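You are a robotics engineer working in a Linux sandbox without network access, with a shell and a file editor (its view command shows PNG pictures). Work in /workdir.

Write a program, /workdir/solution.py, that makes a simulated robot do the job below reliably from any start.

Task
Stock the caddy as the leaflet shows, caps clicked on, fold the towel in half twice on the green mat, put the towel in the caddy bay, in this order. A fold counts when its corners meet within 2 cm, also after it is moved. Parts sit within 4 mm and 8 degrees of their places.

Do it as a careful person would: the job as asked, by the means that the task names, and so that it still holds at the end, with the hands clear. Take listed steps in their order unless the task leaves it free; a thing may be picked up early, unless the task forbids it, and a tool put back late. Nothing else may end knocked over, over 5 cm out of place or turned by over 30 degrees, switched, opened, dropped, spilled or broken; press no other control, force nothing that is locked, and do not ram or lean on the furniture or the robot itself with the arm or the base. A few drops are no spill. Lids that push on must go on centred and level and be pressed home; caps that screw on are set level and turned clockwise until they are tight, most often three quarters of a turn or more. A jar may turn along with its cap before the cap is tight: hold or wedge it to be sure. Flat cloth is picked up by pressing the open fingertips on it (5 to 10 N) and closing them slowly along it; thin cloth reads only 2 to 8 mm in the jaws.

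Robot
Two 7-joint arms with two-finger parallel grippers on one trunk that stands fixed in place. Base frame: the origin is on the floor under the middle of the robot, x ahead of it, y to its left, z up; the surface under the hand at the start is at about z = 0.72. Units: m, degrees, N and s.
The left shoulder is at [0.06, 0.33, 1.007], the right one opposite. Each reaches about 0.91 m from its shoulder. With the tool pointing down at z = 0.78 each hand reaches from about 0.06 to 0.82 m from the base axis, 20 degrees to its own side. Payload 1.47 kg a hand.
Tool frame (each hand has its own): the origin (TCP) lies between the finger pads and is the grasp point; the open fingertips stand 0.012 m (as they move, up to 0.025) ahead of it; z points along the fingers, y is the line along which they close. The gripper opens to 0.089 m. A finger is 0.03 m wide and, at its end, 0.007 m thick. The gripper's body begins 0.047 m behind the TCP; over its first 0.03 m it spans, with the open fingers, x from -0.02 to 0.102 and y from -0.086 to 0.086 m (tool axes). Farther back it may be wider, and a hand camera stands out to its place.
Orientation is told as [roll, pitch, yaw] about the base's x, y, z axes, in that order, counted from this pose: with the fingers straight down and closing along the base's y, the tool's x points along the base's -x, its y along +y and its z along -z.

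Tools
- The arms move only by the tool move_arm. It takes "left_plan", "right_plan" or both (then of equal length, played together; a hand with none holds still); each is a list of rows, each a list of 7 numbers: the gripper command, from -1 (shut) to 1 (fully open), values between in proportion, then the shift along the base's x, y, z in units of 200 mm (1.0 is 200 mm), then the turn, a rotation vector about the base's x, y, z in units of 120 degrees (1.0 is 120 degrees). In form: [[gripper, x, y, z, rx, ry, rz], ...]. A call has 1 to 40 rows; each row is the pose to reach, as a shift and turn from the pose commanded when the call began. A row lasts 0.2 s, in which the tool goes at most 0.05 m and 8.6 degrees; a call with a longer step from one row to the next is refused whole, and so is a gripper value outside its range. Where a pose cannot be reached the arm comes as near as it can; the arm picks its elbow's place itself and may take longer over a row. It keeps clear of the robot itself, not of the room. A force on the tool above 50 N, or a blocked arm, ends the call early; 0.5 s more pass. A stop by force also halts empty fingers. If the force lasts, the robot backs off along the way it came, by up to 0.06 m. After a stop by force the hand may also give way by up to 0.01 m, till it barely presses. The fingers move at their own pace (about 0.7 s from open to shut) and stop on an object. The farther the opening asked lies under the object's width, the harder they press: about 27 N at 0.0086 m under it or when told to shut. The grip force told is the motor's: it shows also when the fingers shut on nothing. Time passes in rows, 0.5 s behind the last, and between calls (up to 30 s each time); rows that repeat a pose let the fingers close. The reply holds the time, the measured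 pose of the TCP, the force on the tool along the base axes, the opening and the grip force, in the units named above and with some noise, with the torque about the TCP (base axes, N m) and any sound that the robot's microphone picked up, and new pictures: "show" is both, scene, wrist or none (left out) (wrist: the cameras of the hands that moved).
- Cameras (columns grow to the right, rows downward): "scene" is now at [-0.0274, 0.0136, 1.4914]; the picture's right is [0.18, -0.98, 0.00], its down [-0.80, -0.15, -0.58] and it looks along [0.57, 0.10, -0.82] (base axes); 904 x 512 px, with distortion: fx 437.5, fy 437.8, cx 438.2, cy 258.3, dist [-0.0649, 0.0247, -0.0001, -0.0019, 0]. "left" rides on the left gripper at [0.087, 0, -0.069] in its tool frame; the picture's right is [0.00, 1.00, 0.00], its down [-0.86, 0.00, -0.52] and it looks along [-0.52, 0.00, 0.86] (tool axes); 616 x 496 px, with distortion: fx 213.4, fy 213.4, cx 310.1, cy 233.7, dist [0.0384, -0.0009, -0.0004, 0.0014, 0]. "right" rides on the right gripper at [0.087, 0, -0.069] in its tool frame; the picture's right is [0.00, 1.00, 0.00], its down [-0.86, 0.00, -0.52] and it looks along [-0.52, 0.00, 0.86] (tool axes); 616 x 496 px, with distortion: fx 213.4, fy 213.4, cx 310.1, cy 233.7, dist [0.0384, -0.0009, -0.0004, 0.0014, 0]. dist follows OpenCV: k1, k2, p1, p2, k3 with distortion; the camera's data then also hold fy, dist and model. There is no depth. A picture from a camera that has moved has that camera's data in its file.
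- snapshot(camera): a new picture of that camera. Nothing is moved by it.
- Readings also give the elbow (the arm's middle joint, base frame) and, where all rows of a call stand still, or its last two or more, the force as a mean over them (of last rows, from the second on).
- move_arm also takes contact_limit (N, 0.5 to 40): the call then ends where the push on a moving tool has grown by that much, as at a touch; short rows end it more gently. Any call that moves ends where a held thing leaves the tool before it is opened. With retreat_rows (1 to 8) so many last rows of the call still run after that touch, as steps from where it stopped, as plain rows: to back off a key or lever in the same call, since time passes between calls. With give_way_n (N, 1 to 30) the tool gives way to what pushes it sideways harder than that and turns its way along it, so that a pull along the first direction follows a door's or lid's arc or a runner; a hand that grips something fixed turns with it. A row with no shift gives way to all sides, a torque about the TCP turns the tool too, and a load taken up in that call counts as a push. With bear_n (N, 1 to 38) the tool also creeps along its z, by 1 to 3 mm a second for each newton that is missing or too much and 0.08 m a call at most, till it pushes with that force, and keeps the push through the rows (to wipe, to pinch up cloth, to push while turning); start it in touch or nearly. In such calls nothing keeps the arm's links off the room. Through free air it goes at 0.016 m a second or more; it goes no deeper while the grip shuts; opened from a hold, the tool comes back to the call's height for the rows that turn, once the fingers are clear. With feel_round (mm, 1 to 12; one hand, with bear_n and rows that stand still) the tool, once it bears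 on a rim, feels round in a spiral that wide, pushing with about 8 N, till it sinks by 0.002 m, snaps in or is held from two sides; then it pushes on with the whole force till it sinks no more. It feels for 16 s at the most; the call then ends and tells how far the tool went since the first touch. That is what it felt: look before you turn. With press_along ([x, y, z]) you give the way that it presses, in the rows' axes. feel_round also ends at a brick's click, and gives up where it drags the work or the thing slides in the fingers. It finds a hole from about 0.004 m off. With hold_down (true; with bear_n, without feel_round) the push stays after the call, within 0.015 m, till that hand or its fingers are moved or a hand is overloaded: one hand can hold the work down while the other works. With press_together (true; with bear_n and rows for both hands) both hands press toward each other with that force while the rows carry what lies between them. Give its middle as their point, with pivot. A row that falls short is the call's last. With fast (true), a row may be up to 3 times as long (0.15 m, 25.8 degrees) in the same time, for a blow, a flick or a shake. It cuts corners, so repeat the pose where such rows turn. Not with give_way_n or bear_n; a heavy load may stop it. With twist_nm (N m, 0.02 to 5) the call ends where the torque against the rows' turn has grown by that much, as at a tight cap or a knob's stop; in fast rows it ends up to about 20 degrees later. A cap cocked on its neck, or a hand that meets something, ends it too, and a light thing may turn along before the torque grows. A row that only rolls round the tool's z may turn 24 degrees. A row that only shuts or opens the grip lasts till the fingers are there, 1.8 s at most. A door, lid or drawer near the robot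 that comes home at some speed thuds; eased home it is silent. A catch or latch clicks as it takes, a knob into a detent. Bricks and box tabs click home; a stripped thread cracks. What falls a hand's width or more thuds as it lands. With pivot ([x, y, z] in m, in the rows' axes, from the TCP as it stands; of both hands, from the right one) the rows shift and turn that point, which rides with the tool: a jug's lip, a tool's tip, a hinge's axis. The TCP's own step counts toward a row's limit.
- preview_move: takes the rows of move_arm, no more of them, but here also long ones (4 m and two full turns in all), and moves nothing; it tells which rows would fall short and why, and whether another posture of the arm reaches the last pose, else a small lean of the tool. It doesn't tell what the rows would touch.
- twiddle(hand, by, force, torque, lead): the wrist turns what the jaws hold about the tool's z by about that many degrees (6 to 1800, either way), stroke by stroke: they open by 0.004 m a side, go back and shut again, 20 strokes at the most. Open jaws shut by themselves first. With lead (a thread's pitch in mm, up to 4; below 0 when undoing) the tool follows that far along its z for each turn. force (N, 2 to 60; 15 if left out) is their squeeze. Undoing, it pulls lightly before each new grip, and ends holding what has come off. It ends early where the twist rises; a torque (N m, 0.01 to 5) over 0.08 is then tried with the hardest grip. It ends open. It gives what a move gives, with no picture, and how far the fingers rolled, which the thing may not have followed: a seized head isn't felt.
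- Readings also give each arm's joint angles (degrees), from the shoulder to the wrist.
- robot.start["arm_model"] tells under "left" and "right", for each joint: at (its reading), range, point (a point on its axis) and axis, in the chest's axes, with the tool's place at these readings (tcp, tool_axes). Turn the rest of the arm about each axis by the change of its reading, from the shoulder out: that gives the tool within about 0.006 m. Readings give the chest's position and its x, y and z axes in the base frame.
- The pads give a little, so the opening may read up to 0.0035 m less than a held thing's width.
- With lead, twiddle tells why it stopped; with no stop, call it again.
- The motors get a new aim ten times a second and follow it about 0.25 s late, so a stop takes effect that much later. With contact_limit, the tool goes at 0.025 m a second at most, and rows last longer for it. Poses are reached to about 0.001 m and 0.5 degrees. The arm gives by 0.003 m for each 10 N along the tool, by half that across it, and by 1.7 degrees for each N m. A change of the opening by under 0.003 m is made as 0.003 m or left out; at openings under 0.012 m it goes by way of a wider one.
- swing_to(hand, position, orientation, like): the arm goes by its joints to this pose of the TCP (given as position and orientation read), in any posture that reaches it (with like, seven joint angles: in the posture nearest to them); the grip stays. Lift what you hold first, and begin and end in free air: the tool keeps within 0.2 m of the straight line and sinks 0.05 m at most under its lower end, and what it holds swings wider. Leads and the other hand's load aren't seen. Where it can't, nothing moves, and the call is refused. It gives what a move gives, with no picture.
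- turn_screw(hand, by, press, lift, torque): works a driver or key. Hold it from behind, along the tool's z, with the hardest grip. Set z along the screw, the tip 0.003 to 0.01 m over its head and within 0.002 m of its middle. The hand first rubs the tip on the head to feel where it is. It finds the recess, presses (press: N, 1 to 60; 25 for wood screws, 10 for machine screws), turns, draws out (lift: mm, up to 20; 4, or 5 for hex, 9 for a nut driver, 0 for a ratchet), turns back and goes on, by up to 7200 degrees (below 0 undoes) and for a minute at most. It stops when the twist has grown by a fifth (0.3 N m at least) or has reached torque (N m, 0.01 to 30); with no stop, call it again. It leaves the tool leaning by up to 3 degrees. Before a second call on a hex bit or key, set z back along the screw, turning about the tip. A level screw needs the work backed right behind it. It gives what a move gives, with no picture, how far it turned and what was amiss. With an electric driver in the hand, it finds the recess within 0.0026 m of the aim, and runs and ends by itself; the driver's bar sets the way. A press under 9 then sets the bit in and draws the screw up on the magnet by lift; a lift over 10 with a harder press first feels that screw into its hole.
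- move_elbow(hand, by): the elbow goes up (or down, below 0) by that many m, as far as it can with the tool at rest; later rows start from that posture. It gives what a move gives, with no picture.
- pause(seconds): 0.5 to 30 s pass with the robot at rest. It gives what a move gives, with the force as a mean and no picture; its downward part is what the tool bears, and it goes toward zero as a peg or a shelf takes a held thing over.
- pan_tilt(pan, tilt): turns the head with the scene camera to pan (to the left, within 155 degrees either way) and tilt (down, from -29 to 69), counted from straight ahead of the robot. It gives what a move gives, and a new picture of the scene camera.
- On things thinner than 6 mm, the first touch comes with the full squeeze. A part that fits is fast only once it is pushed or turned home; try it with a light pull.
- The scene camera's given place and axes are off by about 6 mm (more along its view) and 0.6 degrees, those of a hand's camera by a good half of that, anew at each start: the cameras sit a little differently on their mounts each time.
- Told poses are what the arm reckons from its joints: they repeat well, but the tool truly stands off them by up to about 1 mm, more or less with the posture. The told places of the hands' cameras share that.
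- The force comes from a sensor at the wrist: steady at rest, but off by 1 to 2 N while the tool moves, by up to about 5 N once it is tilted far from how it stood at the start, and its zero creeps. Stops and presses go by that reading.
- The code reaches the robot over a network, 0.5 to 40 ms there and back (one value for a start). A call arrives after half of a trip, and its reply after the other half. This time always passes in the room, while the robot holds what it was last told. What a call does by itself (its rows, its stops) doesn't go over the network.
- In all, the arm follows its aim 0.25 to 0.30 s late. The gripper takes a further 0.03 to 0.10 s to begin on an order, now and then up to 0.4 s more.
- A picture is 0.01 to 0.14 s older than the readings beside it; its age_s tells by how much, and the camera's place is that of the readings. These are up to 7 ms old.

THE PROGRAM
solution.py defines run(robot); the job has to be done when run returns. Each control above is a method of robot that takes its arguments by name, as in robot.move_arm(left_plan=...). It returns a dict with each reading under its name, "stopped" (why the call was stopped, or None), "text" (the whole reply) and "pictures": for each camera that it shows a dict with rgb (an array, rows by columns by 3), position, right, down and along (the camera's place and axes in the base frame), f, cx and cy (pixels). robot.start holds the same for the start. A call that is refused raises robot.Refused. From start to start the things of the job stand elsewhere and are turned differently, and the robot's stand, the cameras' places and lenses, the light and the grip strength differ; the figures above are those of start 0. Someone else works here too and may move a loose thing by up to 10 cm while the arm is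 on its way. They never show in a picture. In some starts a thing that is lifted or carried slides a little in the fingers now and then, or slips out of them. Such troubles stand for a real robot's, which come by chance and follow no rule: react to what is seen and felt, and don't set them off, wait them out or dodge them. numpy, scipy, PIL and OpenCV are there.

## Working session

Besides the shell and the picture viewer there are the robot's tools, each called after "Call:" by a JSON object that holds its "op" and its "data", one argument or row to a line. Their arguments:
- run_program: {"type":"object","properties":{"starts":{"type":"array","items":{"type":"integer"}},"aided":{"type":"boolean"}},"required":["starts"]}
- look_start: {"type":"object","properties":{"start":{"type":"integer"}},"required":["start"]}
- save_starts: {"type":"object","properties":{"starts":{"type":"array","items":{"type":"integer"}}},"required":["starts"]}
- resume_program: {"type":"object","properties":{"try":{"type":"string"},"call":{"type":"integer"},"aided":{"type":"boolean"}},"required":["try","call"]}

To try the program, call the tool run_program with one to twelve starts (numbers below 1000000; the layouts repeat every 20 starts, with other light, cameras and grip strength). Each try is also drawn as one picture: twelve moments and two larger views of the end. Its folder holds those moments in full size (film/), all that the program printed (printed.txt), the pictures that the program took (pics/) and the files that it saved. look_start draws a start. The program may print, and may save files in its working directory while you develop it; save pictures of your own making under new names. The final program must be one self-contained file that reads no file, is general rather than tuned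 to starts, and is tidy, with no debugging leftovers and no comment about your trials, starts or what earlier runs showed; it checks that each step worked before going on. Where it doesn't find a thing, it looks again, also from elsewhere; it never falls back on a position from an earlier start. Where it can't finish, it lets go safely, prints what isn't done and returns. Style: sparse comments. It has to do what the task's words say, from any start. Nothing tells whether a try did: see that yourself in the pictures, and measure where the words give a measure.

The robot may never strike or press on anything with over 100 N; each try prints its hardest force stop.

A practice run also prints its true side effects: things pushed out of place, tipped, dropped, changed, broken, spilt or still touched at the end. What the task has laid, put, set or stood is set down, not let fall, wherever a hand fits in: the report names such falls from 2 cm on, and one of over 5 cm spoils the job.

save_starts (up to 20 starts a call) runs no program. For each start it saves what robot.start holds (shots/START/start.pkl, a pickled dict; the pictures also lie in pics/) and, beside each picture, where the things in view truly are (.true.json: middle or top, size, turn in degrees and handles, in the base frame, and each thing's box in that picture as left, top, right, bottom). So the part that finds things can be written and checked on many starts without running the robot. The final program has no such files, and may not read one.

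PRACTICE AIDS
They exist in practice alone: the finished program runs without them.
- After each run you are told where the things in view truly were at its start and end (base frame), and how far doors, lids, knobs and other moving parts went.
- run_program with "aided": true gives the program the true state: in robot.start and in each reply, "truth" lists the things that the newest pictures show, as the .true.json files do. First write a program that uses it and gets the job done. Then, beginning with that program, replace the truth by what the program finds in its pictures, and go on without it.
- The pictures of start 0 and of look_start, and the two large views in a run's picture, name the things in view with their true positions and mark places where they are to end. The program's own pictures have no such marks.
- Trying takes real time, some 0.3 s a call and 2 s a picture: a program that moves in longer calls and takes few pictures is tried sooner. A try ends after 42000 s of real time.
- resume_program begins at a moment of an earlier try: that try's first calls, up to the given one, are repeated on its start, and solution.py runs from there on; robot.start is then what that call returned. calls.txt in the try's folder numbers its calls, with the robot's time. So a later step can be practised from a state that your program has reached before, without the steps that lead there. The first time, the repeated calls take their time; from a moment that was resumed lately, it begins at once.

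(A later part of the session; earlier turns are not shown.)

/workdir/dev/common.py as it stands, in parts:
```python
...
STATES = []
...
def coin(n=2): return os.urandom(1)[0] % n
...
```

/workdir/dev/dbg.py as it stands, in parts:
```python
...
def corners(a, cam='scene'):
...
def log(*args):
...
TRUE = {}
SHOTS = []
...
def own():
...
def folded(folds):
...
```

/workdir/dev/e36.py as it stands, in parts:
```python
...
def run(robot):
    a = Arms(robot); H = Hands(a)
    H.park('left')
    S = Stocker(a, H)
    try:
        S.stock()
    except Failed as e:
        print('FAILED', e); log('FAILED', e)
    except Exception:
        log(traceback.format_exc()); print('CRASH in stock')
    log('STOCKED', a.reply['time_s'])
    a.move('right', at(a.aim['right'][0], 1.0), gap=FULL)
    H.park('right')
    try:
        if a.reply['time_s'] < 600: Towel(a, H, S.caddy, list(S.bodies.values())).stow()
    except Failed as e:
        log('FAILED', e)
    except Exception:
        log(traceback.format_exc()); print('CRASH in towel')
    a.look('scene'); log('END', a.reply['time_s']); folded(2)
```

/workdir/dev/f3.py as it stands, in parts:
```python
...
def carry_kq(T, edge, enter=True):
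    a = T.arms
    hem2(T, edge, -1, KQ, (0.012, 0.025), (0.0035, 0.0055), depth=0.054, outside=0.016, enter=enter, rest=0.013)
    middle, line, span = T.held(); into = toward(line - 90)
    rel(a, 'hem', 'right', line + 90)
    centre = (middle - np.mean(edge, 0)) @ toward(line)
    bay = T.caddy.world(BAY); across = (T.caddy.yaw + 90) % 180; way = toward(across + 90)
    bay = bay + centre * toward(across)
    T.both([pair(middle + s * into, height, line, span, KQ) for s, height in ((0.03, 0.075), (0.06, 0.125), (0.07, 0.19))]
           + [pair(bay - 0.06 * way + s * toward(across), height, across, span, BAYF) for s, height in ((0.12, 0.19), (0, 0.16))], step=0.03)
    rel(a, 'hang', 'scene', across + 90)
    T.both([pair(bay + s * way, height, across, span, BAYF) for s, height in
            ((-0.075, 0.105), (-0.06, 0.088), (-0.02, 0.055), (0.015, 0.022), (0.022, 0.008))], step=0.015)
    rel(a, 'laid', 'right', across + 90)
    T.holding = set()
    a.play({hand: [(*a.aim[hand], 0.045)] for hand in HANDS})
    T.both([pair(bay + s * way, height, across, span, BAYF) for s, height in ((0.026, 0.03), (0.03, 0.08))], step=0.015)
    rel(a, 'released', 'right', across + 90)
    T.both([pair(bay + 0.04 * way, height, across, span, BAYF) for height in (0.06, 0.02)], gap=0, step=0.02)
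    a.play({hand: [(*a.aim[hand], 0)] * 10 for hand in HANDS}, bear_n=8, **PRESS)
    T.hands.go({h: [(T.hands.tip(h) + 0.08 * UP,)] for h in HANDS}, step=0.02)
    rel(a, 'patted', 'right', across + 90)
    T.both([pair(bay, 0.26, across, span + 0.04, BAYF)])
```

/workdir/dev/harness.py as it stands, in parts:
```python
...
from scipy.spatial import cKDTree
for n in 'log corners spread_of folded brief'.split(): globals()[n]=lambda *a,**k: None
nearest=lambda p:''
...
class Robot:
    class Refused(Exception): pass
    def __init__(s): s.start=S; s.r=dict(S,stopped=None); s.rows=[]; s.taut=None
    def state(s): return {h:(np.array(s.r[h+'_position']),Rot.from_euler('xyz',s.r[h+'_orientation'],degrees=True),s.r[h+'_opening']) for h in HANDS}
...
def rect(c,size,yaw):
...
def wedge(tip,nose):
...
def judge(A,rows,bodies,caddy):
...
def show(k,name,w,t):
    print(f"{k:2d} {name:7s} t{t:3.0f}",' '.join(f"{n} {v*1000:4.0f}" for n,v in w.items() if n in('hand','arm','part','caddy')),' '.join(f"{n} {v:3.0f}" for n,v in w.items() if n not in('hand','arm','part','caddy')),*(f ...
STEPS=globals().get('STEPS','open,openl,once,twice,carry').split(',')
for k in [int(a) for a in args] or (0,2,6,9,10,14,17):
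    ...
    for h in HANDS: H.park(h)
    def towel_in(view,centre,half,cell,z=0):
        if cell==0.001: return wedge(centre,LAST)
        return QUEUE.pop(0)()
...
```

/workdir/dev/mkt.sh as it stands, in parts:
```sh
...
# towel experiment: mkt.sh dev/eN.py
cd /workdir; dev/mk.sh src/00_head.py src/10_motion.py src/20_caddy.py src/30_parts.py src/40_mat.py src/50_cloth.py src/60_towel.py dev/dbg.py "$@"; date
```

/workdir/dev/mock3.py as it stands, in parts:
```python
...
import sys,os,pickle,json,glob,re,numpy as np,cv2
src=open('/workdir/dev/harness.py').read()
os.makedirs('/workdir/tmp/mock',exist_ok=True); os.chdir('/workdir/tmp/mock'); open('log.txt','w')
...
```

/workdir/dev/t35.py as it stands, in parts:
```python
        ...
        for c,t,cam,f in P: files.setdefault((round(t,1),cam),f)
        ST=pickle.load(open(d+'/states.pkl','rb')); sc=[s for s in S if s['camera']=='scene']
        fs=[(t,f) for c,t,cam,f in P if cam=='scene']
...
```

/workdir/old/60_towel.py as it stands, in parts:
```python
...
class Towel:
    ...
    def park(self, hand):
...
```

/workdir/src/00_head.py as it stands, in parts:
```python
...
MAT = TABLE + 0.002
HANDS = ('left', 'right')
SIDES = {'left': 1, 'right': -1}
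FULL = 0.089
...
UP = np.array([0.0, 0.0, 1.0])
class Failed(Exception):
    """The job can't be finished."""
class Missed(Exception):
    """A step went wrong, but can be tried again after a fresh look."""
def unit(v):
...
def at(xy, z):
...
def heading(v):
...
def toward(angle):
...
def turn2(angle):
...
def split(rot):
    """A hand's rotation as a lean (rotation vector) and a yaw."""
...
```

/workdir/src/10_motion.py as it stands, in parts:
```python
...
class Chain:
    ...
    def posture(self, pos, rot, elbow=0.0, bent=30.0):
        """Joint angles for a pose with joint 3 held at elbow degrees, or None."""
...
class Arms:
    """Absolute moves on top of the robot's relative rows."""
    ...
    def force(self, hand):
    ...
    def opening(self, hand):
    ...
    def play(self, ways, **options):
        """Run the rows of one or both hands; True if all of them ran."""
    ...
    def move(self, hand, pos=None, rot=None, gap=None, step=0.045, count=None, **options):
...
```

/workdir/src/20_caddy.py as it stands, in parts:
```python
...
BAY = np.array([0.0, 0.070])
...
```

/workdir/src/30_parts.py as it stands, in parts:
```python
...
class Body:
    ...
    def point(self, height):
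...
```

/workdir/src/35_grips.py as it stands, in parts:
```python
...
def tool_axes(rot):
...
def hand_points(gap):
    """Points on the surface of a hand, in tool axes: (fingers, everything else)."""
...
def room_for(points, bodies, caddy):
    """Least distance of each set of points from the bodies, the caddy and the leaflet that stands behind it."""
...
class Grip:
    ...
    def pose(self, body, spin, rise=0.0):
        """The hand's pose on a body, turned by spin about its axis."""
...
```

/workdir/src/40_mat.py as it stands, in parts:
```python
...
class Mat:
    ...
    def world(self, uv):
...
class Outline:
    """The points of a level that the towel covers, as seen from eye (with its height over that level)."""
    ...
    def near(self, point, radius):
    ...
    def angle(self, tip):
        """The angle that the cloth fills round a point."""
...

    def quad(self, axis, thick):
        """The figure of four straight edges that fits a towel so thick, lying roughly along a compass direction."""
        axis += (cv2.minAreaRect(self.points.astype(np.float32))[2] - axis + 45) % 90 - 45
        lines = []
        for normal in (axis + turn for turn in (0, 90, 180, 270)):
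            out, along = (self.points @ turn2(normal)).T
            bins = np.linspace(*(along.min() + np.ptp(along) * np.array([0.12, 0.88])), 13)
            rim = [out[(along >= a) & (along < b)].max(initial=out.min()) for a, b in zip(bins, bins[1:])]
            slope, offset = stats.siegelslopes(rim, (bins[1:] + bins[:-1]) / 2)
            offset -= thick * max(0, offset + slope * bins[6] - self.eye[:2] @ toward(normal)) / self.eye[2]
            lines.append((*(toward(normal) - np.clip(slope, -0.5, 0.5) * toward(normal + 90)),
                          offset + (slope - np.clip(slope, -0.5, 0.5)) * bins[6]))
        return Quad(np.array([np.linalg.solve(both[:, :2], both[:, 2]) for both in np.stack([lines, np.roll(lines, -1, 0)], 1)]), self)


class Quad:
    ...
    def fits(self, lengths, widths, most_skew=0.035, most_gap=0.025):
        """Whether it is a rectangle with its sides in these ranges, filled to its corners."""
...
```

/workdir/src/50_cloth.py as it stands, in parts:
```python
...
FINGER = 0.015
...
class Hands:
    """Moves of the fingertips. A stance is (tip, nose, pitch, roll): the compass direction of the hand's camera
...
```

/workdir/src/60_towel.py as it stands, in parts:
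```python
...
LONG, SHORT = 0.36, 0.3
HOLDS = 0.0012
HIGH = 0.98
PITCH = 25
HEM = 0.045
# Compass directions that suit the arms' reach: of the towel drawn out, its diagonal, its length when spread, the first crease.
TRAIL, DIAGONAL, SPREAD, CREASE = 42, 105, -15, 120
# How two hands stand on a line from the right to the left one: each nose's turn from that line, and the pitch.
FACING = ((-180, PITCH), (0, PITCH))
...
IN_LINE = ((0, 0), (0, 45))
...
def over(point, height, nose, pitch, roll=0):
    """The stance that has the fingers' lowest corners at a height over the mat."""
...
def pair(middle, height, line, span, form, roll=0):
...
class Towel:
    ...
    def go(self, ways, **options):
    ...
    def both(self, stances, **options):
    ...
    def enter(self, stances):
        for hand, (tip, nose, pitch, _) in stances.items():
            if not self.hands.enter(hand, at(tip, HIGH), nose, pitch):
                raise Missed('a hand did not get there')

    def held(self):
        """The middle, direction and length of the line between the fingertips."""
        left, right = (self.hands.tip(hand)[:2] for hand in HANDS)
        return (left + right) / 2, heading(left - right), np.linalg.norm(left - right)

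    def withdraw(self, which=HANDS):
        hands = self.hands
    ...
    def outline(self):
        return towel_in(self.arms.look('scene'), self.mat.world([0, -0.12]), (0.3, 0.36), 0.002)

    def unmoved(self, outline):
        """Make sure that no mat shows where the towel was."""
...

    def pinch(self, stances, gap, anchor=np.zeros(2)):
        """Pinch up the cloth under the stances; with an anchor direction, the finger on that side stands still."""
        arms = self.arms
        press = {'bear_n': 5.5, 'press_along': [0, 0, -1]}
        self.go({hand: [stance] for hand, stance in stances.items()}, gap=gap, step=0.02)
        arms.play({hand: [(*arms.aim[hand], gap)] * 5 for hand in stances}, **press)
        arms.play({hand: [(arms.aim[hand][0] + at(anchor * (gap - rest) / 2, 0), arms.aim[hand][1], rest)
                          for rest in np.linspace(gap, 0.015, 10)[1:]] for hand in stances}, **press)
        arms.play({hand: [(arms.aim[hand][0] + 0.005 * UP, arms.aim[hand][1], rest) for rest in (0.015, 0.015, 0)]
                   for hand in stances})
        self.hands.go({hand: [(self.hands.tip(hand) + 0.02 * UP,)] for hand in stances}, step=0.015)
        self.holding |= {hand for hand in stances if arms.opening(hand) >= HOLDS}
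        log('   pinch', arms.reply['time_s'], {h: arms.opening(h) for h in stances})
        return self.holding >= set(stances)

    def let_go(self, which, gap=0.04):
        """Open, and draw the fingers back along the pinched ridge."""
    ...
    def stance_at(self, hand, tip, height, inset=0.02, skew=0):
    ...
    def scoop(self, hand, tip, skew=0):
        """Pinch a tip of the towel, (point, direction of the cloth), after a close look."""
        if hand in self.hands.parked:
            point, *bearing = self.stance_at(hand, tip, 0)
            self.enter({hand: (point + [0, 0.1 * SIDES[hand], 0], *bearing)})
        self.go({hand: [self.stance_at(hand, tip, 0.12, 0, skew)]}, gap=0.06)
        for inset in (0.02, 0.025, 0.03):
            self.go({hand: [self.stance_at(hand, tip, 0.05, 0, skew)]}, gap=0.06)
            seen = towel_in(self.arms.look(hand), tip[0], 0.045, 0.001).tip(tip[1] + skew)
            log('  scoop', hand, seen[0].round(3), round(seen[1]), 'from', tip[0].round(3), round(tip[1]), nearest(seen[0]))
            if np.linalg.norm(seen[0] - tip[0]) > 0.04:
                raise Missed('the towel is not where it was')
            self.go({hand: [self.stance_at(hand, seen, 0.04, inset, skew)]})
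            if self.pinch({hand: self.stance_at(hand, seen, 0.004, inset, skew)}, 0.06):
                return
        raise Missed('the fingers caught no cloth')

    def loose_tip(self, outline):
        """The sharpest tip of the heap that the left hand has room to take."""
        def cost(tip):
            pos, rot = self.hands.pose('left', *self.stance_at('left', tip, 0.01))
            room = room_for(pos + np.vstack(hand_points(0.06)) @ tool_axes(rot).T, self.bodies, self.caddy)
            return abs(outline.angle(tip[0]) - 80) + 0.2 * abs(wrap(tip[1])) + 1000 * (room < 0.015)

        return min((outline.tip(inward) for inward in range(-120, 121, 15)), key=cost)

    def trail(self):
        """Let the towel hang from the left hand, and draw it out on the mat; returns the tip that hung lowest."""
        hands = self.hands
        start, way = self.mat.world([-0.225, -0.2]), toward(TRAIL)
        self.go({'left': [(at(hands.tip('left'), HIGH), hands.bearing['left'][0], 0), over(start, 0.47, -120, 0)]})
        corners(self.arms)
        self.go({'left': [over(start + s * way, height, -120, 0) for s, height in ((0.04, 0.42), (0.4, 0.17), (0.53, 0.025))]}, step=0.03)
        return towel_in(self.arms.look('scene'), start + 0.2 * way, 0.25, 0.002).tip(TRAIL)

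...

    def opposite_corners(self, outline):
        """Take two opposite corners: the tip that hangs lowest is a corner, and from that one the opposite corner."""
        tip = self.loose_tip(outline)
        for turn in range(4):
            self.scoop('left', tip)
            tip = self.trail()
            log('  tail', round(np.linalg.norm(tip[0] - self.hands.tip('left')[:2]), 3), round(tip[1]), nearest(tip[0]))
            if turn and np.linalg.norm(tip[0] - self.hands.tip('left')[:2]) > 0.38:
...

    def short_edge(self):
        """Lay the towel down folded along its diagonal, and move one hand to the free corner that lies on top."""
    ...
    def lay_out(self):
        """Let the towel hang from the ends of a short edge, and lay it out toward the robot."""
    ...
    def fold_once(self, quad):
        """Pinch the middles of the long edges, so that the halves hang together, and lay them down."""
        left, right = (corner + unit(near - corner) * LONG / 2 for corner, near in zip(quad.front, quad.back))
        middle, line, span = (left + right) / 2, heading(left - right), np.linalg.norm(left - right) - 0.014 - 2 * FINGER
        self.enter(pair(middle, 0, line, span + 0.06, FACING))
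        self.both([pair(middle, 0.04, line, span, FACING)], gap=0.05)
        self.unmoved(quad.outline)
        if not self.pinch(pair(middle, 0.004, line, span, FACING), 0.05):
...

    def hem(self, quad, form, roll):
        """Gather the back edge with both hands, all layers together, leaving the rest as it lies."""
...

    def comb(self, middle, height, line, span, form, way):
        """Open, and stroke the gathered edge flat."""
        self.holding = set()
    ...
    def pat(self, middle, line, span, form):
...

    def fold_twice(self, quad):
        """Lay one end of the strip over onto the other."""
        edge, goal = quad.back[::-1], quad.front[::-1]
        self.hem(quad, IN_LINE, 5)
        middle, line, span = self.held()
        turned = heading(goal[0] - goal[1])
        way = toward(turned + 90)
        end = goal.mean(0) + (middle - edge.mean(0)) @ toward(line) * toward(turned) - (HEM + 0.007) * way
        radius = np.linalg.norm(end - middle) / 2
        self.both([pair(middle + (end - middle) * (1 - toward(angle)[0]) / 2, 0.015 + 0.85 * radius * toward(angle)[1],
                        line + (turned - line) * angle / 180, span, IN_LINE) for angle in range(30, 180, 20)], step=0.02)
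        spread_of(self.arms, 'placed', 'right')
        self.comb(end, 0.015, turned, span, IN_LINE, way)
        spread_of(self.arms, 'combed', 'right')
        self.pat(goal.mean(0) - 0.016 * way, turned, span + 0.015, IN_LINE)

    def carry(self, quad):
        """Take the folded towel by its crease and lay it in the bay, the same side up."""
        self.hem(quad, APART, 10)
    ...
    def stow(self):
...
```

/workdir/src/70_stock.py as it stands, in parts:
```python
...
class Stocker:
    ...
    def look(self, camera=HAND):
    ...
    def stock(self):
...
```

```bash
cd /workdir; cp src/60_towel.py old/60_towel_v9.py; python3 - <<'E'
import re
p='src/40_mat.py'; s=open(p).read()
s=s.replace('''    def quad(self, axis, thick):''','''    def corner(self, outward):
        """The corner of the box round the last 3 cm of cloth toward a compass direction."""
        axes = turn2(outward - 45)
        coords = self.points @ axes
        return axes @ coords[(coords > coords[coords.sum(1).argmax()] - 0.03).all(1)].max(0)

    def quad(self, axis, thick):''')
open(p,'w').write(s)

p='src/60_towel.py'; s=open(p).read()
s=s.replace('''HEM = 0.045
''','''HEM = 0.045
CAMERA = 0.087
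''')
s=s.replace('''        for hand, (tip, nose, pitch, _) in stances.items():
            if not self.hands.enter(hand, at(tip, HIGH), nose, pitch):
                raise Missed('a hand did not get there')
''','''        for hand, (tip, nose, pitch, _) in stances.items():
            if hand in self.hands.parked and not self.hands.enter(hand, at(tip, HIGH), nose, pitch):
                raise Missed('a hand did not get there')

    def has_room(self, hand, stance, gap):
        pos, rot = self.hands.pose(hand, *stance)
        joints = self.arms.chain[hand].posture(pos, rot)
        points = pos + 0.01 * UP + np.vstack(hand_points(gap)) @ tool_axes(rot).T
        return joints is not None and abs(joints[6]) < 150 and room_for(points, self.bodies, self.caddy) > 0.01
''')
s=s.replace("self.mat.world([0, -0.12]), (0.3, 0.36), 0.002)","self.mat.world([0, -0.2]), (0.3, 0.44), 0.002)")
s=s.replace('''    def pinch(self, stances''','''    def sight(self, corners):
        """Look straight down on corners, {hand: (point, outward direction, nose)}; returns where they are."""
        stances = {hand: over(point - CAMERA * toward(nose), 0.05, nose, 0) for hand, (point, _, nose) in corners.items()}
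        self.enter(stances)
        self.go({hand: [stance] for hand, stance in stances.items()}, gap=0.03)
        seen = [towel_in(self.arms.look(hand), point, 0.07, 0.001).corner(outward) for hand, (point, outward, _) in corners.items()]
        for (hand, (point, *_)), corner in zip(corners.items(), seen):
            rec('sight', hand=hand, guess=point, seen=corner)
        if any(np.linalg.norm(corner - point) > 0.04 for corner, (point, *_) in zip(seen, corners.values())):
            raise Missed('the towel is not where it was')
        return seen

    def feel(self, hand, point, nose):
        """The height at which the tilted edge of the shut fingers comes to rest on a point."""
        ground = self.caddy.ground(point) - MAT
        stances = ([over(point + FINGER * toward(pitch)[0] * toward(nose), ground + height, nose + turn, pitch)
                    for height in (0.025, 0.012, 0.004, -0.003, -0.003, -0.003)] for turn, pitch in ((0, 20), (0, 32), (180, -20)))
        way = next((way for way in stances if self.has_room(hand, way[-1], 0)), None)
        if way is None:
            raise Missed('there is no room to feel the corners')
        self.go({hand: [(self.hands.tip(hand) * [1, 1, 0] + max(self.hands.tip(hand)[2], way[0][0][2]) * UP,), *way]}, gap=0)
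        pos, rot = self.arms.pose(hand)
        return (pos + hand_points(0)[0] @ tool_axes(rot).T)[:, 2].min()

    def pinch(self, stances''')
a=s.index("    def loose_tip"); b=s.index("    def trail")
s=s[:a]+'''    def pluck(self, outline, inwards):
        """Pinch up the top layer with the left hand, a little inside the sharpest tip where it has room."""
        tips = sorted((outline.tip(inward) for inward in inwards), key=lambda tip: abs(outline.angle(tip[0]) - 80))
        spots = [(outline.near(point + 0.07 * toward(inward), 0.025), inward) for point, inward in tips]
        stances = (over(patch.mean(0), 0.008, inward + turn, pitch) for patch, inward in spots if len(patch)
                   for pitch in (PITCH, 0) for turn in (0, 30, -30, 60, -60, 90, -90, 180))
        for tip, *bearing in itertools.islice((stance for stance in stances if self.has_room('left', stance, 0.06)), 3):
            self.enter({'left': (tip, *bearing)})
            self.go({'left': [(at(self.hands.tip('left'), HIGH),), (at(tip, HIGH), *bearing), (tip + 0.04 * UP,)]}, gap=0.06)
            rec('pluck', tip=tip, bearing=bearing)
            if self.pinch({'left': (tip, *bearing)}, 0.06):
                return
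        raise Missed('the fingers caught no cloth')

'''+s[b:]
s=s.replace('''        self.go({'left': [(at(hands.tip('left'), HIGH), hands.bearing['left'][0], 0), over(start, 0.47, -120, 0)]})
        corners(self.arms)
''','''        tip, nose = hands.tip('left'), hands.bearing['left'][0]
        round_caddy = [over((start[0], tip[1]), 0.42, nose, 0)] * bool(tip[1] < start[1] - 0.03)
        self.go({'left': [(at(tip, HIGH), nose, 0), *round_caddy, over(start, 0.47, -120, 0)]})
''')
a=s.index("    def opposite_corners"); b=s.index("    def short_edge")
s=s[:a]+'''    def opposite_corners(self):
        """Take two opposite corners: the tip that hangs lowest is a corner, and from that one the opposite corner."""
        for turn in range(4):
            tip = self.trail()
            log('  tail', round(np.linalg.norm(tip[0] - self.hands.tip('left')[:2]), 3), round(tip[1]), nearest(tip[0]))
            if turn and np.linalg.norm(tip[0] - self.hands.tip('left')[:2]) > 0.38:
                return self.scoop('right', tip)
            self.let_go(['left'])
            self.go({'left': [(at(self.hands.tip('left'), MAT + 0.16),)]})
            self.scoop('left', tip)
        raise Missed('no corner of the towel came free')

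'''+s[b:]
s=s.replace('''        if hand in self.hands.parked:
            point, *bearing = self.stance_at(hand, tip, 0)
            self.enter({hand: (point + [0, 0.1 * SIDES[hand], 0], *bearing)})
''','''        point, *bearing = self.stance_at(hand, tip, 0)
        self.enter({hand: (point + [0, 0.1 * SIDES[hand], 0], *bearing)})
''')
s=s.replace('''        corners(self.arms)
''','')
s=s.replace('''        left, right = (corner + unit(near - corner) * LONG / 2 for corner, near in zip(quad.front, quad.back))
''','''        seen = self.sight({hand: (corner, quad.axis + 45 * side, quad.axis + 20 * side)
                           for (hand, side), corner in zip(SIDES.items(), quad.front)})
        left, right = (corner + unit(near - far) * self.half for corner, far, near in zip(seen, quad.front, quad.back))
        rec('fold1', left=left, right=right, half=self.half)
''')
s=s.replace('''        self.enter(pair(middle, 0, line, span + 0.06, FACING))
        self.both([pair(middle, 0.04, line, span, FACING)], gap=0.05)
''','''        self.both([pair(middle, 0.08, line, span + 0.06, FACING), pair(middle, 0.04, line, span, FACING)], gap=0.05)
''')
a=s.index("    def hem("); b=s.index("    def comb")
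s=s[:a]+'''    def hem(self, edge, outline):
        """Gather the edge between two points with both hands, all layers together, leaving the rest as it lies."""
        line = heading(edge[0] - edge[1])
        way = toward(line + 90)
        left, right = (end - side * toward(line) * (0.012 + FINGER * toward(pitch)[0])
                       for end, side, (_, pitch) in zip(edge, SIDES.values(), IN_LINE))
        middle, span = (left + right) / 2 + (HEM - 0.03) * way, np.linalg.norm(left - right)
        self.go({'left': [pair(middle, 0.05, line, span, IN_LINE)['left']]}, gap=0.06)
        self.enter(pair(middle, 0, line, span + 0.1, IN_LINE))
        self.both([pair(middle, 0.04, line, span, IN_LINE, 5)], gap=0.06)
        self.unmoved(outline)
        if not self.pinch(pair(middle, 0.004, line, span, IN_LINE, 5), 0.06, way):
            raise Missed('the fingers caught no cloth')

'''+s[b:]
a=s.index("    def fold_twice"); b=s.index("    def carry")
s=s[:a]+'''    def fold_twice(self, quad):
        """Lay one end of the strip over onto the other."""
        (goal,), (start,) = (self.sight({'left': (quad.corners[k], quad.axis + turn, quad.axis - 90)}) for k, turn in ((3, -45), (2, -135)))
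        turned = heading(quad.corners[3] - quad.corners[0])
        self.hem([start, start + quad.corners[1] - quad.corners[2]], quad.outline)
        middle, line, span = self.held()
        way = toward(turned + 90)
        end = goal + (middle - start) @ toward(line) * toward(turned) - self.short * way
        radius = np.linalg.norm(end - middle) / 2
        mark(self, 'hem', short=self.short, line=line, turned=turned, goal=goal, start=start)
        self.both([pair(middle + (end - middle) * (1 - toward(angle)[0]) / 2, 0.015 + 0.85 * radius * toward(angle)[1],
                        line + (turned - line) * angle / 180, span, IN_LINE) for angle in range(30, 180, 20)], step=0.02)
        mark(self, 'placed')
        self.comb(end, 0.015, turned, span, IN_LINE, way)
        mark(self, 'combed')
        self.pat(end + (self.short - 0.016) * way, turned, span + 0.015, IN_LINE)

'''+s[b:]
open(p,'w').write(s)
E
cat > dev/e43.py <<'E'

EVENTS = []
def rec(tag, **values):
    c = own()
    EVENTS.append(dict(tag=tag, t=TRUE.get('now'), c=c, towel=TRUE.get('towel'), shot=len(SHOTS) - 1, **values))
    pickle.dump(EVENTS, open('events.pkl', 'wb'))
def mark(T, tag, cam='right', **values):
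    a = T.arms; a.look(cam)
    rec(tag, o=[a.opening(h) for h in HANDS], tips=[T.hands.tip(h) for h in HANDS], **values)
    c = own(); D = 1000 * np.linalg.norm(c[:, None] - c[None], axis=2)
    log('  ', tag, a.reply['time_s'], np.sort(D[np.triu_indices(4, 1)]).round().astype(int).tolist(), [a.opening(h) for h in HANDS])
def spread(xy=False):
    c = own()[:, :2 if xy else 3]
    return np.sort(1000 * np.linalg.norm(c[:, None] - c[None], axis=2)[np.triu_indices(4, 1)])
def gather(T, edge, side, form, insets, steps, depth, outside, rest, force=8):
    a, H = T.arms, T.hands
    line = heading(edge[0] - edge[1]); way = side * toward(line + 90); gap = depth + outside
    feet = {h: end - s * toward(line) * (inset + FINGER * toward(pitch)[0]) + depth * way
            for (h, s), end, inset, (_, pitch) in zip(SIDES.items(), edge, insets, form)}
    def stance(h, g, height):
        turn, pitch = form[HANDS.index(h)]; step = steps[HANDS.index(h)]
        return over(feet[h] - g / 2 * way, height, line + turn, pitch, side * math.degrees(math.atan2(step, g + 0.007)))
    T.go({'left': [(at(H.tip('left'), MAT + 0.06),), stance('left', gap, 0.05)]}, gap=gap)
    T.enter({h: (stance(h, gap, 0)[0] + at(SIDES[h] * 0.05 * toward(line), 0), *stance(h, gap, 0)[1:]) for h in HANDS})
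    T.go({h: [stance(h, gap, 0.04)] for h in HANDS}, gap=gap)
    T.go({h: [stance(h, gap, 0.002)] for h in HANDS}, step=0.02)
    press = {'bear_n': force, 'press_along': [0, 0, -1]}
    a.play({h: [(*a.aim[h], gap)] * 7 for h in HANDS}, **press)
    rows = {}
    for h in HANDS:
        base = H.pose(h, *stance(h, gap, 0)); gaps = np.linspace(gap, rest, 12)
        rows[h] = []
        for g, late in zip([*gaps[1:], gaps[-1]], gaps):
            pos, rot = H.pose(h, *stance(h, g, 0))
            rows[h].append((a.aim[h][0] + pos - base[0], rot * base[1].inv() * a.aim[h][1], late))
    a.play(rows, **press)
    a.play({h: [(a.aim[h][0] + 0.005 * UP, a.aim[h][1], g) for g in (rest, rest, 0)] for h in HANDS})
    H.go({h: [(H.tip(h) + 0.02 * UP,)] for h in HANDS}, step=0.015)
    T.holding = {h for h in HANDS if a.opening(h) >= HOLDS}
    mark(T, 'gathered', line=line)
    if len(T.holding) < 2: raise Missed('the fingers caught no cloth')
V2F = ((0, -24), (0, 12))
V3F = ((0, -26), (0, 10))
def carry2(T, quad, K):
    a = T.arms
    edge = quad.back[::-1]
    gather(T, edge, 1, V2F, (0.018, 0.022), (0.004, 0.004), 0.056, 0.012, 0.015)
    middle, line, span = T.held()
    across = (T.caddy.yaw + 90) % 180; way = toward(across - 90)
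    bay = T.caddy.world(BAY) + (middle - edge.mean(0)) @ toward(line) * toward(across)
    T.both([pair(middle + s * toward(line + 90), height, line, span, V2F) for s, height in ((0.03, 0.1), (0.05, 0.2))]
           + [pair(bay - 0.085 * way + s * toward(across), height, across, span, V2F) for s, height in ((0.1, 0.2), (0, 0.17))], step=0.03)
    mark(T, 'hang', 'scene')
    T.both([pair(bay + s * way, height, across, span, V2F) for s, height in
            ((-0.1, 0.135), (-0.075, 0.112), (-0.03, 0.07), (0.005, 0.03), (0.025, 0.02))], step=0.015)
    mark(T, 'laid')
    T.holding = set()
    a.play({hand: [(*a.aim[hand], 0.03)] for hand in HANDS})
    T.both([pair(bay + s * way, height, across, span, V2F) for s, height in ((0.028, 0.035), (0.025, 0.07))], step=0.015)
    T.both([pair(bay, 0.26, across, span + 0.04, V2F)])
    return T.caddy.world(BAY) - 0.07 * way + 0.085 * toward(across), across + 45
def carry3(T, quad, K):
    a = T.arms
    edge = np.array([K, K + quad.corners[0] - quad.corners[3]])
    gather(T, edge, -1, IN_LINE, (0.012, 0.035), (0.0035, 0.0055), 0.054, 0.016, 0.013)
    middle, line, span = T.held(); into = toward(line - 90)
    across = (T.caddy.yaw + 90) % 180; way = toward(across + 90)
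    bay = T.caddy.world(BAY) + ((middle - K) @ toward(line) + 0.086) * toward(across)
    T.both([pair(middle + s * into, height, line, span, IN_LINE) for s, height in ((0.03, 0.075), (0.06, 0.125), (0.07, 0.19))]
           + [pair(bay - 0.06 * way + s * toward(across), height, across, span, V3F) for s, height in ((0.12, 0.19), (0, 0.16))], step=0.03)
    mark(T, 'hang', 'scene')
    T.both([pair(bay + s * way, height, across, span, V3F) for s, height in
            ((-0.075, 0.105), (-0.06, 0.088), (-0.02, 0.055), (0.015, 0.022), (0.022, 0.008))], step=0.015)
    mark(T, 'laid')
    T.holding = set()
    a.play({hand: [(*a.aim[hand], 0.045)] for hand in HANDS})
    T.both([pair(bay + s * way, height, across, span, V3F) for s, height in ((0.026, 0.03), (0.03, 0.08))], step=0.015)
    mark(T, 'released')
    T.both([pair(bay + 0.04 * way, height, across, span, V3F) for height in (0.06, 0.02)], gap=0, step=0.02)
    a.play({hand: [(*a.aim[hand], 0)] * 10 for hand in HANDS}, bear_n=8, press_along=[0, 0, -1])
    T.hands.go({h: [(T.hands.tip(h) + 0.08 * UP,)] for h in HANDS}, step=0.02)
    T.both([pair(bay, 0.26, across, span + 0.04, V3F)])
    return T.caddy.world(BAY) + 0.07 * way + 0.085 * toward(across), across + 45
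def probes(T, hand, guess, outward):
    (K,) = T.sight({hand: (guess, outward, outward)})
    mark(T, 'before probes', hand, K=K, outward=outward)
    spots = [(45, 45), (13, 13), (8, 8)] + [(-10, -10)] * (hand == 'left')
    z = []
    for spot in spots:
        z.append((1000 * (T.feel(hand, K - turn2(outward - 45) @ spot / 1000, outward) - MAT), T.arms.force(hand)[2]))
    T.go({hand: [(T.hands.tip(hand) + 0.05 * UP,)]})
    log('   probes', np.round(z, 2).tolist())
    mark(T, 'probes', hand, K=K, outward=outward, spots=spots, z=z)
    return K
T0 = {}
def advance(self):
    outline = self.outline()
    strip, flat = outline.quad(CREASE, 0.004 * min(self.folds, 2)), outline.quad(SPREAD, 0)
    log('STEP', self.arms.reply['time_s'], 'folds', self.folds)
    STATES.append(dict(t=self.arms.reply['time_s'], mat=[*self.mat.xy, self.mat.yaw, *(2 * self.mat.half)], caddy=[*self.caddy.xy, self.caddy.yaw],
                       fix={k: v.tolist() for k, v in self.arms.fix.items()}, folds=self.folds))
    pickle.dump(STATES, open('states.pkl', 'wb'))
    folded(self.folds); rec('step', folds=self.folds, strip=strip.corners, flat=flat.corners)
    spent = self.arms.reply['time_s'] - T0.setdefault('t', self.arms.reply['time_s'])
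    if spent > 900: raise Failed('time')
    self.half, self.short = 0.1795, (0.056, 0.060, 0.064)[coin(3)]
    if self.folds == 2 and strip.fits((0.12, 0.19), (0.15, 0.22), .06, .04):
        K = probes(self, 'left', strip.corners[3], strip.axis - 45)
        if spread(True)[-1] < 42:
            kind = 2 + coin()
            rec('carry', kind=kind); log('  CARRY', kind)
            guess = (carry2, carry3)[kind - 2](self, strip, K)
            self.folds = 3
            self.withdraw(['left'])
            probes(self, 'right', *guess)
            return False
    if self.folds == 1 and strip.fits((0.25, 0.33), (0.15, 0.215), .05, .035) and spread()[1] < 36:
        self.fold_twice(strip)
        self.folds = 2
        return False
    inwards = {0: range(-120, 121, 15), 3: [-45, 0, -90]}.get(self.folds, [CREASE - 225])
    self.folds = 0
    if flat.fits((0.305, 0.38), (0.25, 0.315), 0.05, 0.035) and flat.sides[3] > 0.28:
        self.fold_once(flat)
        self.folds = 1
        return False
    if spent > 660: raise Failed('time')
    self.pluck(outline, inwards)
    self.opposite_corners()
    self.short_edge()
    self.lay_out()
    return False
Towel.advance = advance
ROUNDS = 30

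def run(robot):
    a = Arms(robot); H = Hands(a)
    H.park('left')
    S = Stocker(a, H)
    try:
        S.stock()
    except Failed as e:
        print('FAILED', e); log('FAILED', e)
    except Exception:
        log(traceback.format_exc()); print('CRASH in stock')
    log('STOCKED', a.reply['time_s'])
    a.move('right', at(a.aim['right'][0], 1.0), gap=FULL)
    H.park('right')
    try:
        if a.reply['time_s'] < 700: Towel(a, H, S.caddy, list(S.bodies.values())).stow()
    except Failed as e:
        log('FAILED', e)
    except Exception:
        log(traceback.format_exc()); print('CRASH in towel')
    a.look('scene'); log('END', a.reply['time_s']); folded(2)
E
python3 - <<'E'
p='/workdir/dev/harness.py'; s=open(p).read()
s=s.replace("for n in 'log corners spread_of folded brief'.split()","exec(open('/workdir/dev/e43.py').read().split('T0 = {}')[0])\nfor n in 'log corners spread_of folded brief rec mark'.split()")
a=s.index("    def towel_in(view"); 
s=s[:a]+'''    T.half,T.short=.1795,.06
    def towel_in(view,centre,half,cell,z=0):
        if half==0.045: return wedge(centre,LAST)
        if half==0.07:
            o=rect(centre,(.05,.05),0); o.corner=lambda outward:centre; return o
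        return QUEUE.pop(0)()
    def scoop(hand,tip,skew=0):
        globals()['LAST']=tip[1]; Towel.scoop(T,hand,tip,skew)
    T.scoop=scoop
    def apex():
        c=(H.tip('right')[:2]+H.tip('left')[:2])/2+.21*toward(DIAGONAL+90)
        return Outline(np.vstack([wedge(c+s*.04*toward(DIAGONAL),DIAGONAL-90-5*s).points for s in (-1,1)]),.002,np.array([0,0,.77]))
    tail=lambda:wedge(m.world([-.225,-.2])+.1*toward(42),42)
    def whole(hand,outline,inwards):
        sc=[0.05*(hand=='left'),0.05*(hand=='right')]
        globals()['seam']=lambda *a: sc.pop(0)
        T.pluck(outline,inwards); T.opposite_corners(); T.short_edge(); T.lay_out()
    FLAT=m.world([-.165,.045])+.15*toward(SPREAD)
    sc=m.world(globals().get('STRIP',[-0.06,0.005]))
    packet=rect(sc+.075*toward(CREASE),(.15,.18),CREASE)
    def carry(f):
        q=packet.quad(CREASE,0); K=probes(T,'left',q.corners[3],q.axis-45); g=f(T,q,K); T.withdraw(['left']); probes(T,'right',*g)
    def out(outline,inwards):
        T.pluck(outline,inwards); print('   ',np.round(H.bearing['left'])); T.trail(); T.let_go(['left'])
    for name,taut,queue,f in (('open',[.43,.25],[tail]*3+[apex],lambda:whole('right',rect(m.world([-.03,0.03]),(.2,.2),30),range(-120,121,15))),
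        ('openl',[.43,.25],[tail]*3+[apex],lambda:whole('left',packet,[CREASE-225])),
        ('bay',[],[tail],lambda:out(rect(caddy.world(BAY),(.15,.18),0),[-45,0,-90])),
        ('once',[.26],[],lambda:T.fold_once(rect(FLAT,(.36,.3),SPREAD).quad(SPREAD,0))),
        ('twice',[],[],lambda:T.fold_twice(rect(sc,(.3,.18),CREASE).quad(CREASE,0))),
        ('carry2',[],[],lambda:carry(carry2)),('carry3',[],[],lambda:carry(carry3))):
        if name not in STEPS: continue
        r.rows=[]; r.taut=taut; QUEUE=queue; t0=r.r['time_s']
        try: f(); T.withdraw()
        except Missed as e: print('MISSED',e); T.holding=set(); T.withdraw()
        show(k,name,judge(A,r.rows,bodies,caddy),r.r['time_s']-t0)
'''
s=s.replace("'open,openl,once,twice,carry'","'open,openl,bay,once,twice,carry2,carry3'").replace("s.r=dict(S,stopped=None)","s.r=dict(S,stopped=None,time_s=0)")
open(p,'w').write(s)
E
cd dev; timeout 550 python3 harness.py 2 6 10 17
```

```text
 2 open    t106 hand   77 arm  266 part  202 caddy   59 j7 140 j4  55 ik   0 j6  64 tiltl  27 tiltr  30
 2 openl   t105 hand   47 arm  192 part  202 caddy   59 j7 142 j4  55 ik   0 j6  64 tiltl  27 tiltr  31
    [-45.  25.   0.]
 2 bay     t 29 hand  357 arm  385 part  120 caddy   11 j7 128 j4  54 ik   0 j6  64 tiltl  25 tiltr   0 caddy@l[6,-31,1]
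 2 once    t 35 hand   97 arm  239 part  200 caddy   53 j7 137 j4  55 ik   0 j6  40 tiltl  25 tiltr  37
 2 twice   t 40 hand   85 arm  196 part  231 caddy   34 j7 162 j4  78 ik   0 j6  40 tiltl   5 tiltr  45
MISSED there is no room to feel the corners
 2 carry2  t 54 hand   27 arm  134 part    0 caddy   20 j7 128 j4  55 ik   0 j6  55 tiltl  26 tiltr  20 part@r[11,-40,2] caddy@l[11,-29,3] hand@r[-9,-9,20]
MISSED there is no room to feel the corners
 2 carry3  t 59 hand   33 arm  128 part   22 caddy   14 j7 128 j4  55 ik   0 j6  55 tiltl  26 tiltr  47 part@r[10,-40,5] caddy@l[6,-29,1]
 6 open    t107 hand   76 arm  231 part  185 caddy   41 j7 131 j4  43 ik   1 j6  72 tiltl  41 tiltr  36 ik@l[-11, 5, 6]
 6 openl   t106 hand   43 arm  144 part  185 caddy   41 j7 131 j4  43 ik   0 j6  72 tiltl  41 tiltr  37
    [-45.  25.   0.]
 6 bay     t 29 hand  313 arm  401 part  120 caddy   10 j7 120 j4  43 ik   0 j6  72 tiltl  30 tiltr   0 caddy@l[4,-29,1]
 6 once    t 35 hand  102 arm  252 part  186 caddy   40 j7 124 j4  53 ik   0 j6  49 tiltl  25 tiltr  41
 6 twice   t 40 hand   69 arm  211 part  214 caddy   18 j7 124 j4  58 ik   0 j6  71 tiltl   5 tiltr  45 caddy@r[-5,-15,1]
MISSED there is no room to feel the corners
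 6 carry2  t 54 hand   25 arm  167 part    4 caddy   16 j7 134 j4  49 ik   0 j6  57 tiltl  35 tiltr  18 part@r[10,-38,2] caddy@l[9,-27,3] hand@r[-9,-10,20]
MISSED there is no room to feel the corners
 6 carry3  t 59 hand   33 arm  156 part   22 caddy   12 j7 134 j4  46 ik   0 j6  45 tiltl  43 tiltr  47 part@r[8,-38,5] caddy@l[4,-28,1]
10 open    t110 hand   78 arm  234 part  171 caddy   22 j7 142 j4  46 ik   0 j6  65 tiltl  42 tiltr  51 caddy@r[9,-16,2]
10 openl   t106 hand   49 arm  178 part  171 caddy   22 j7 142 j4  46 ik   0 j6  65 tiltl  42 tiltr  53 caddy@r[9,-16,2]
    [-45.  25.   0.]
10 bay     t 29 hand  444 arm  501 part  120 caddy   11 j7 131 j4  55 ik   0 j6  65 tiltl  30 tiltr   0 caddy@l[7,-29,1]
10 once    t 36 hand  129 arm  287 part  180 caddy   44 j7 132 j4  25 ik   0 j6  44 tiltl  25 tiltr  59
10 twice   t 40 hand   85 arm  178 part  214 caddy   35 j7 125 j4  43 ik   0 j6  58 tiltl   5 tiltr  45
MISSED there is no room to feel the corners
10 carry2  t 54 hand   29 arm  127 part    8 caddy   19 j7 124 j4  53 ik   0 j6  62 tiltl  30 tiltr  33 part@r[12,-39,2] caddy@l[12,-28,3] hand@r[-5,-15,20]
MISSED there is no room to feel the corners
10 carry3  t 59 hand   35 arm  105 part   24 caddy   14 j7 124 j4  42 ik   0 j6  42 tiltl  37 tiltr  48 part@r[12,-38,7] caddy@l[7,-28,1]
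17 open    t106 hand   75 arm  256 part  206 caddy   47 j7 127 j4  51 ik   2 j6  71 tiltl  27 tiltr  25 ik@r[-13, -12, 7]
17 openl   t105 hand   45 arm  166 part  207 caddy   47 j7 132 j4  51 ik   1 j6  71 tiltl  27 tiltr  25 ik@r[-13, -12, 7]
    [-45.  25.   0.]
17 bay     t 29 hand  232 arm  289 part  120 caddy   11 j7 116 j4  44 ik   0 j6  71 tiltl  25 tiltr   0 caddy@l[6,-30,1]
17 once    t 35 hand   97 arm  240 part  187 caddy   41 j7 128 j4  57 ik   0 j6  40 tiltl  25 tiltr  27
17 twice   t 40 hand   85 arm  231 part  217 caddy   29 j7 147 j4  73 ik   0 j6  86 tiltl   5 tiltr  45 caddy@r[-5,-15,1]
MISSED there is no room to feel the corners
17 carry2  t 54 hand   27 arm  186 part    0 caddy   18 j7 138 j4  54 ik   0 j6  53 tiltl  29 tiltr  20 part@r[11,-39,2] caddy@l[11,-28,3] hand@r[-8,-10,20]
MISSED there is no room to feel the corners
17 carry3  t 59 hand   34 arm  179 part   22 caddy   14 j7 138 j4  52 ik   0 j6  53 tiltl  36 tiltr  47 part@r[10,-39,5] caddy@l[6,-28,1]
```

```bash
cd /workdir; python3 - <<'E'
p='src/60_towel.py'; s=open(p).read()
a=s.index("    def feel("); b=s.index("    def pinch(")
s=s[:a]+'''    def feel(self, hand, point, nose):
        """The height at which the tilted edge of the shut fingers comes to rest on a point."""
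        tip, ground = point + FINGER * toward(PITCH)[0] * toward(nose), self.caddy.ground(point) - MAT
        way = [over(tip, ground + height, nose, PITCH) for height in (0.025, 0.012, 0.004, -0.003, -0.003, -0.003)]
        now = self.hands.tip(hand)
        self.go({hand: [(at(now, max(now[2], way[0][0][2])),), *way]}, gap=0)
        pos, rot = self.arms.pose(hand)
        return (pos + hand_points(0)[0] @ tool_axes(rot).T)[:, 2].min()

'''+s[b:]
open(p,'w').write(s)
p='dev/e43.py'; s=open(p).read()
s=s.replace("(0.018, 0.022)","(0.014, 0.036)")
s=s.replace("def probes(T, hand, guess, outward):\n    (K,) = T.sight({hand: (guess, outward, outward)})","def probes(T, hand, guess, outward):\n    nose = outward - 180 * (outward > 105)\n    (K,) = T.sight({hand: (guess, outward, nose)})")
s=s.replace("[(-10, -10)] * (hand == 'left')","[(-10, -10)] * (outward < 105)").replace("spot / 1000, outward) - MAT","spot / 1000, nose) - MAT")
s=s.replace("self.withdraw(['left'])\n            probes(self, 'right', *guess)","self.withdraw(['right'])\n            probes(self, 'left', *guess)")
open(p,'w').write(s)
p='dev/harness.py'; s=open(p).read()
s=s.replace("T.withdraw(['left']); probes(T,'right',*g)","T.withdraw(['right']); probes(T,'left',*g)")
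open(p,'w').write(s)
E
cd dev; timeout 550 python3 harness.py "STEPS='carry2,carry3'" 0 2 4 6 10 14 17
```

```text
 0 carry2  t 62 hand   19 arm  107 part   10 caddy    3 j7 119 j4  53 ik   0 j6  52 tiltl  26 tiltr  35 part@r[11,-36,2] caddy@l[3,-25,1] hand@r[-7,-9,20]
 0 carry3  t 67 hand   35 arm  100 part   22 caddy    3 j7 119 j4  42 ik   0 j6  40 tiltl  26 tiltr  49 part@r[9,-37,5] caddy@l[3,-25,1]
 2 carry2  t 62 hand   18 arm  128 part   10 caddy    3 j7 126 j4  58 ik   0 j6  49 tiltl  26 tiltr  16 part@r[11,-39,2] caddy@l[3,-28,1] hand@r[-8,-10,20]
 2 carry3  t 67 hand   33 arm  128 part   22 caddy    3 j7 126 j4  57 ik   0 j6  40 tiltl  26 tiltr  47 part@r[10,-40,5] caddy@l[3,-28,1]
 4 carry2  t 62 hand   19 arm  117 part   12 caddy    3 j7 117 j4  55 ik   0 j6  55 tiltl  26 tiltr  30 part@r[13,-38,2] caddy@l[5,-27,1] hand@r[-7,-9,20]
 4 carry3  t 67 hand   35 arm  109 part   22 caddy    3 j7 117 j4  52 ik   0 j6  46 tiltl  31 tiltr  47 part@r[11,-39,5] caddy@l[5,-27,1]
 6 carry2  t 62 hand   17 arm  160 part   13 caddy    3 j7 121 j4  50 ik   0 j6  57 tiltl  35 tiltr  16 part@r[10,-37,2] caddy@l[1,-27,1] hand@r[-9,-9,20]
 6 carry3  t 67 hand   33 arm  156 part   22 caddy    3 j7 121 j4  46 ik   0 j6  42 tiltl  43 tiltr  47 part@r[8,-38,5] caddy@l[1,-27,1]
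10 carry2  t 62 hand   24 arm  126 part   19 caddy    3 j7 112 j4  51 ik   0 j6  63 tiltl  30 tiltr  35 part@r[12,-37,2] caddy@l[4,-27,1] hand@r[-3,-20,20]
10 carry3  t 67 hand   35 arm  105 part   24 caddy    3 j7 112 j4  42 ik   0 j6  42 tiltl  37 tiltr  48 part@r[12,-38,7] caddy@l[4,-27,1]
14 carry2  t 62 hand   17 arm  159 part   10 caddy    3 j7 124 j4  49 ik   0 j6  52 tiltl  35 tiltr  16 part@r[11,-43,2] caddy@l[2,-33,1] hand@r[-7,-15,20]
14 carry3  t 67 hand   33 arm  155 part   22 caddy    3 j7 124 j4  46 ik   0 j6  46 tiltl  44 tiltr  47 part@r[9,-44,5] caddy@l[2,-33,1]
17 carry2  t 62 hand   18 arm  177 part   10 caddy    3 j7 133 j4  54 ik   0 j6  45 tiltl  29 tiltr  16 part@r[11,-38,2] caddy@l[3,-27,1] hand@r[-8,-9,20]
17 carry3  t 67 hand   34 arm  179 part   22 caddy    3 j7 133 j4  52 ik   0 j6  40 tiltl  36 tiltr  47 part@r[10,-39,5] caddy@l[3,-27,1]
```

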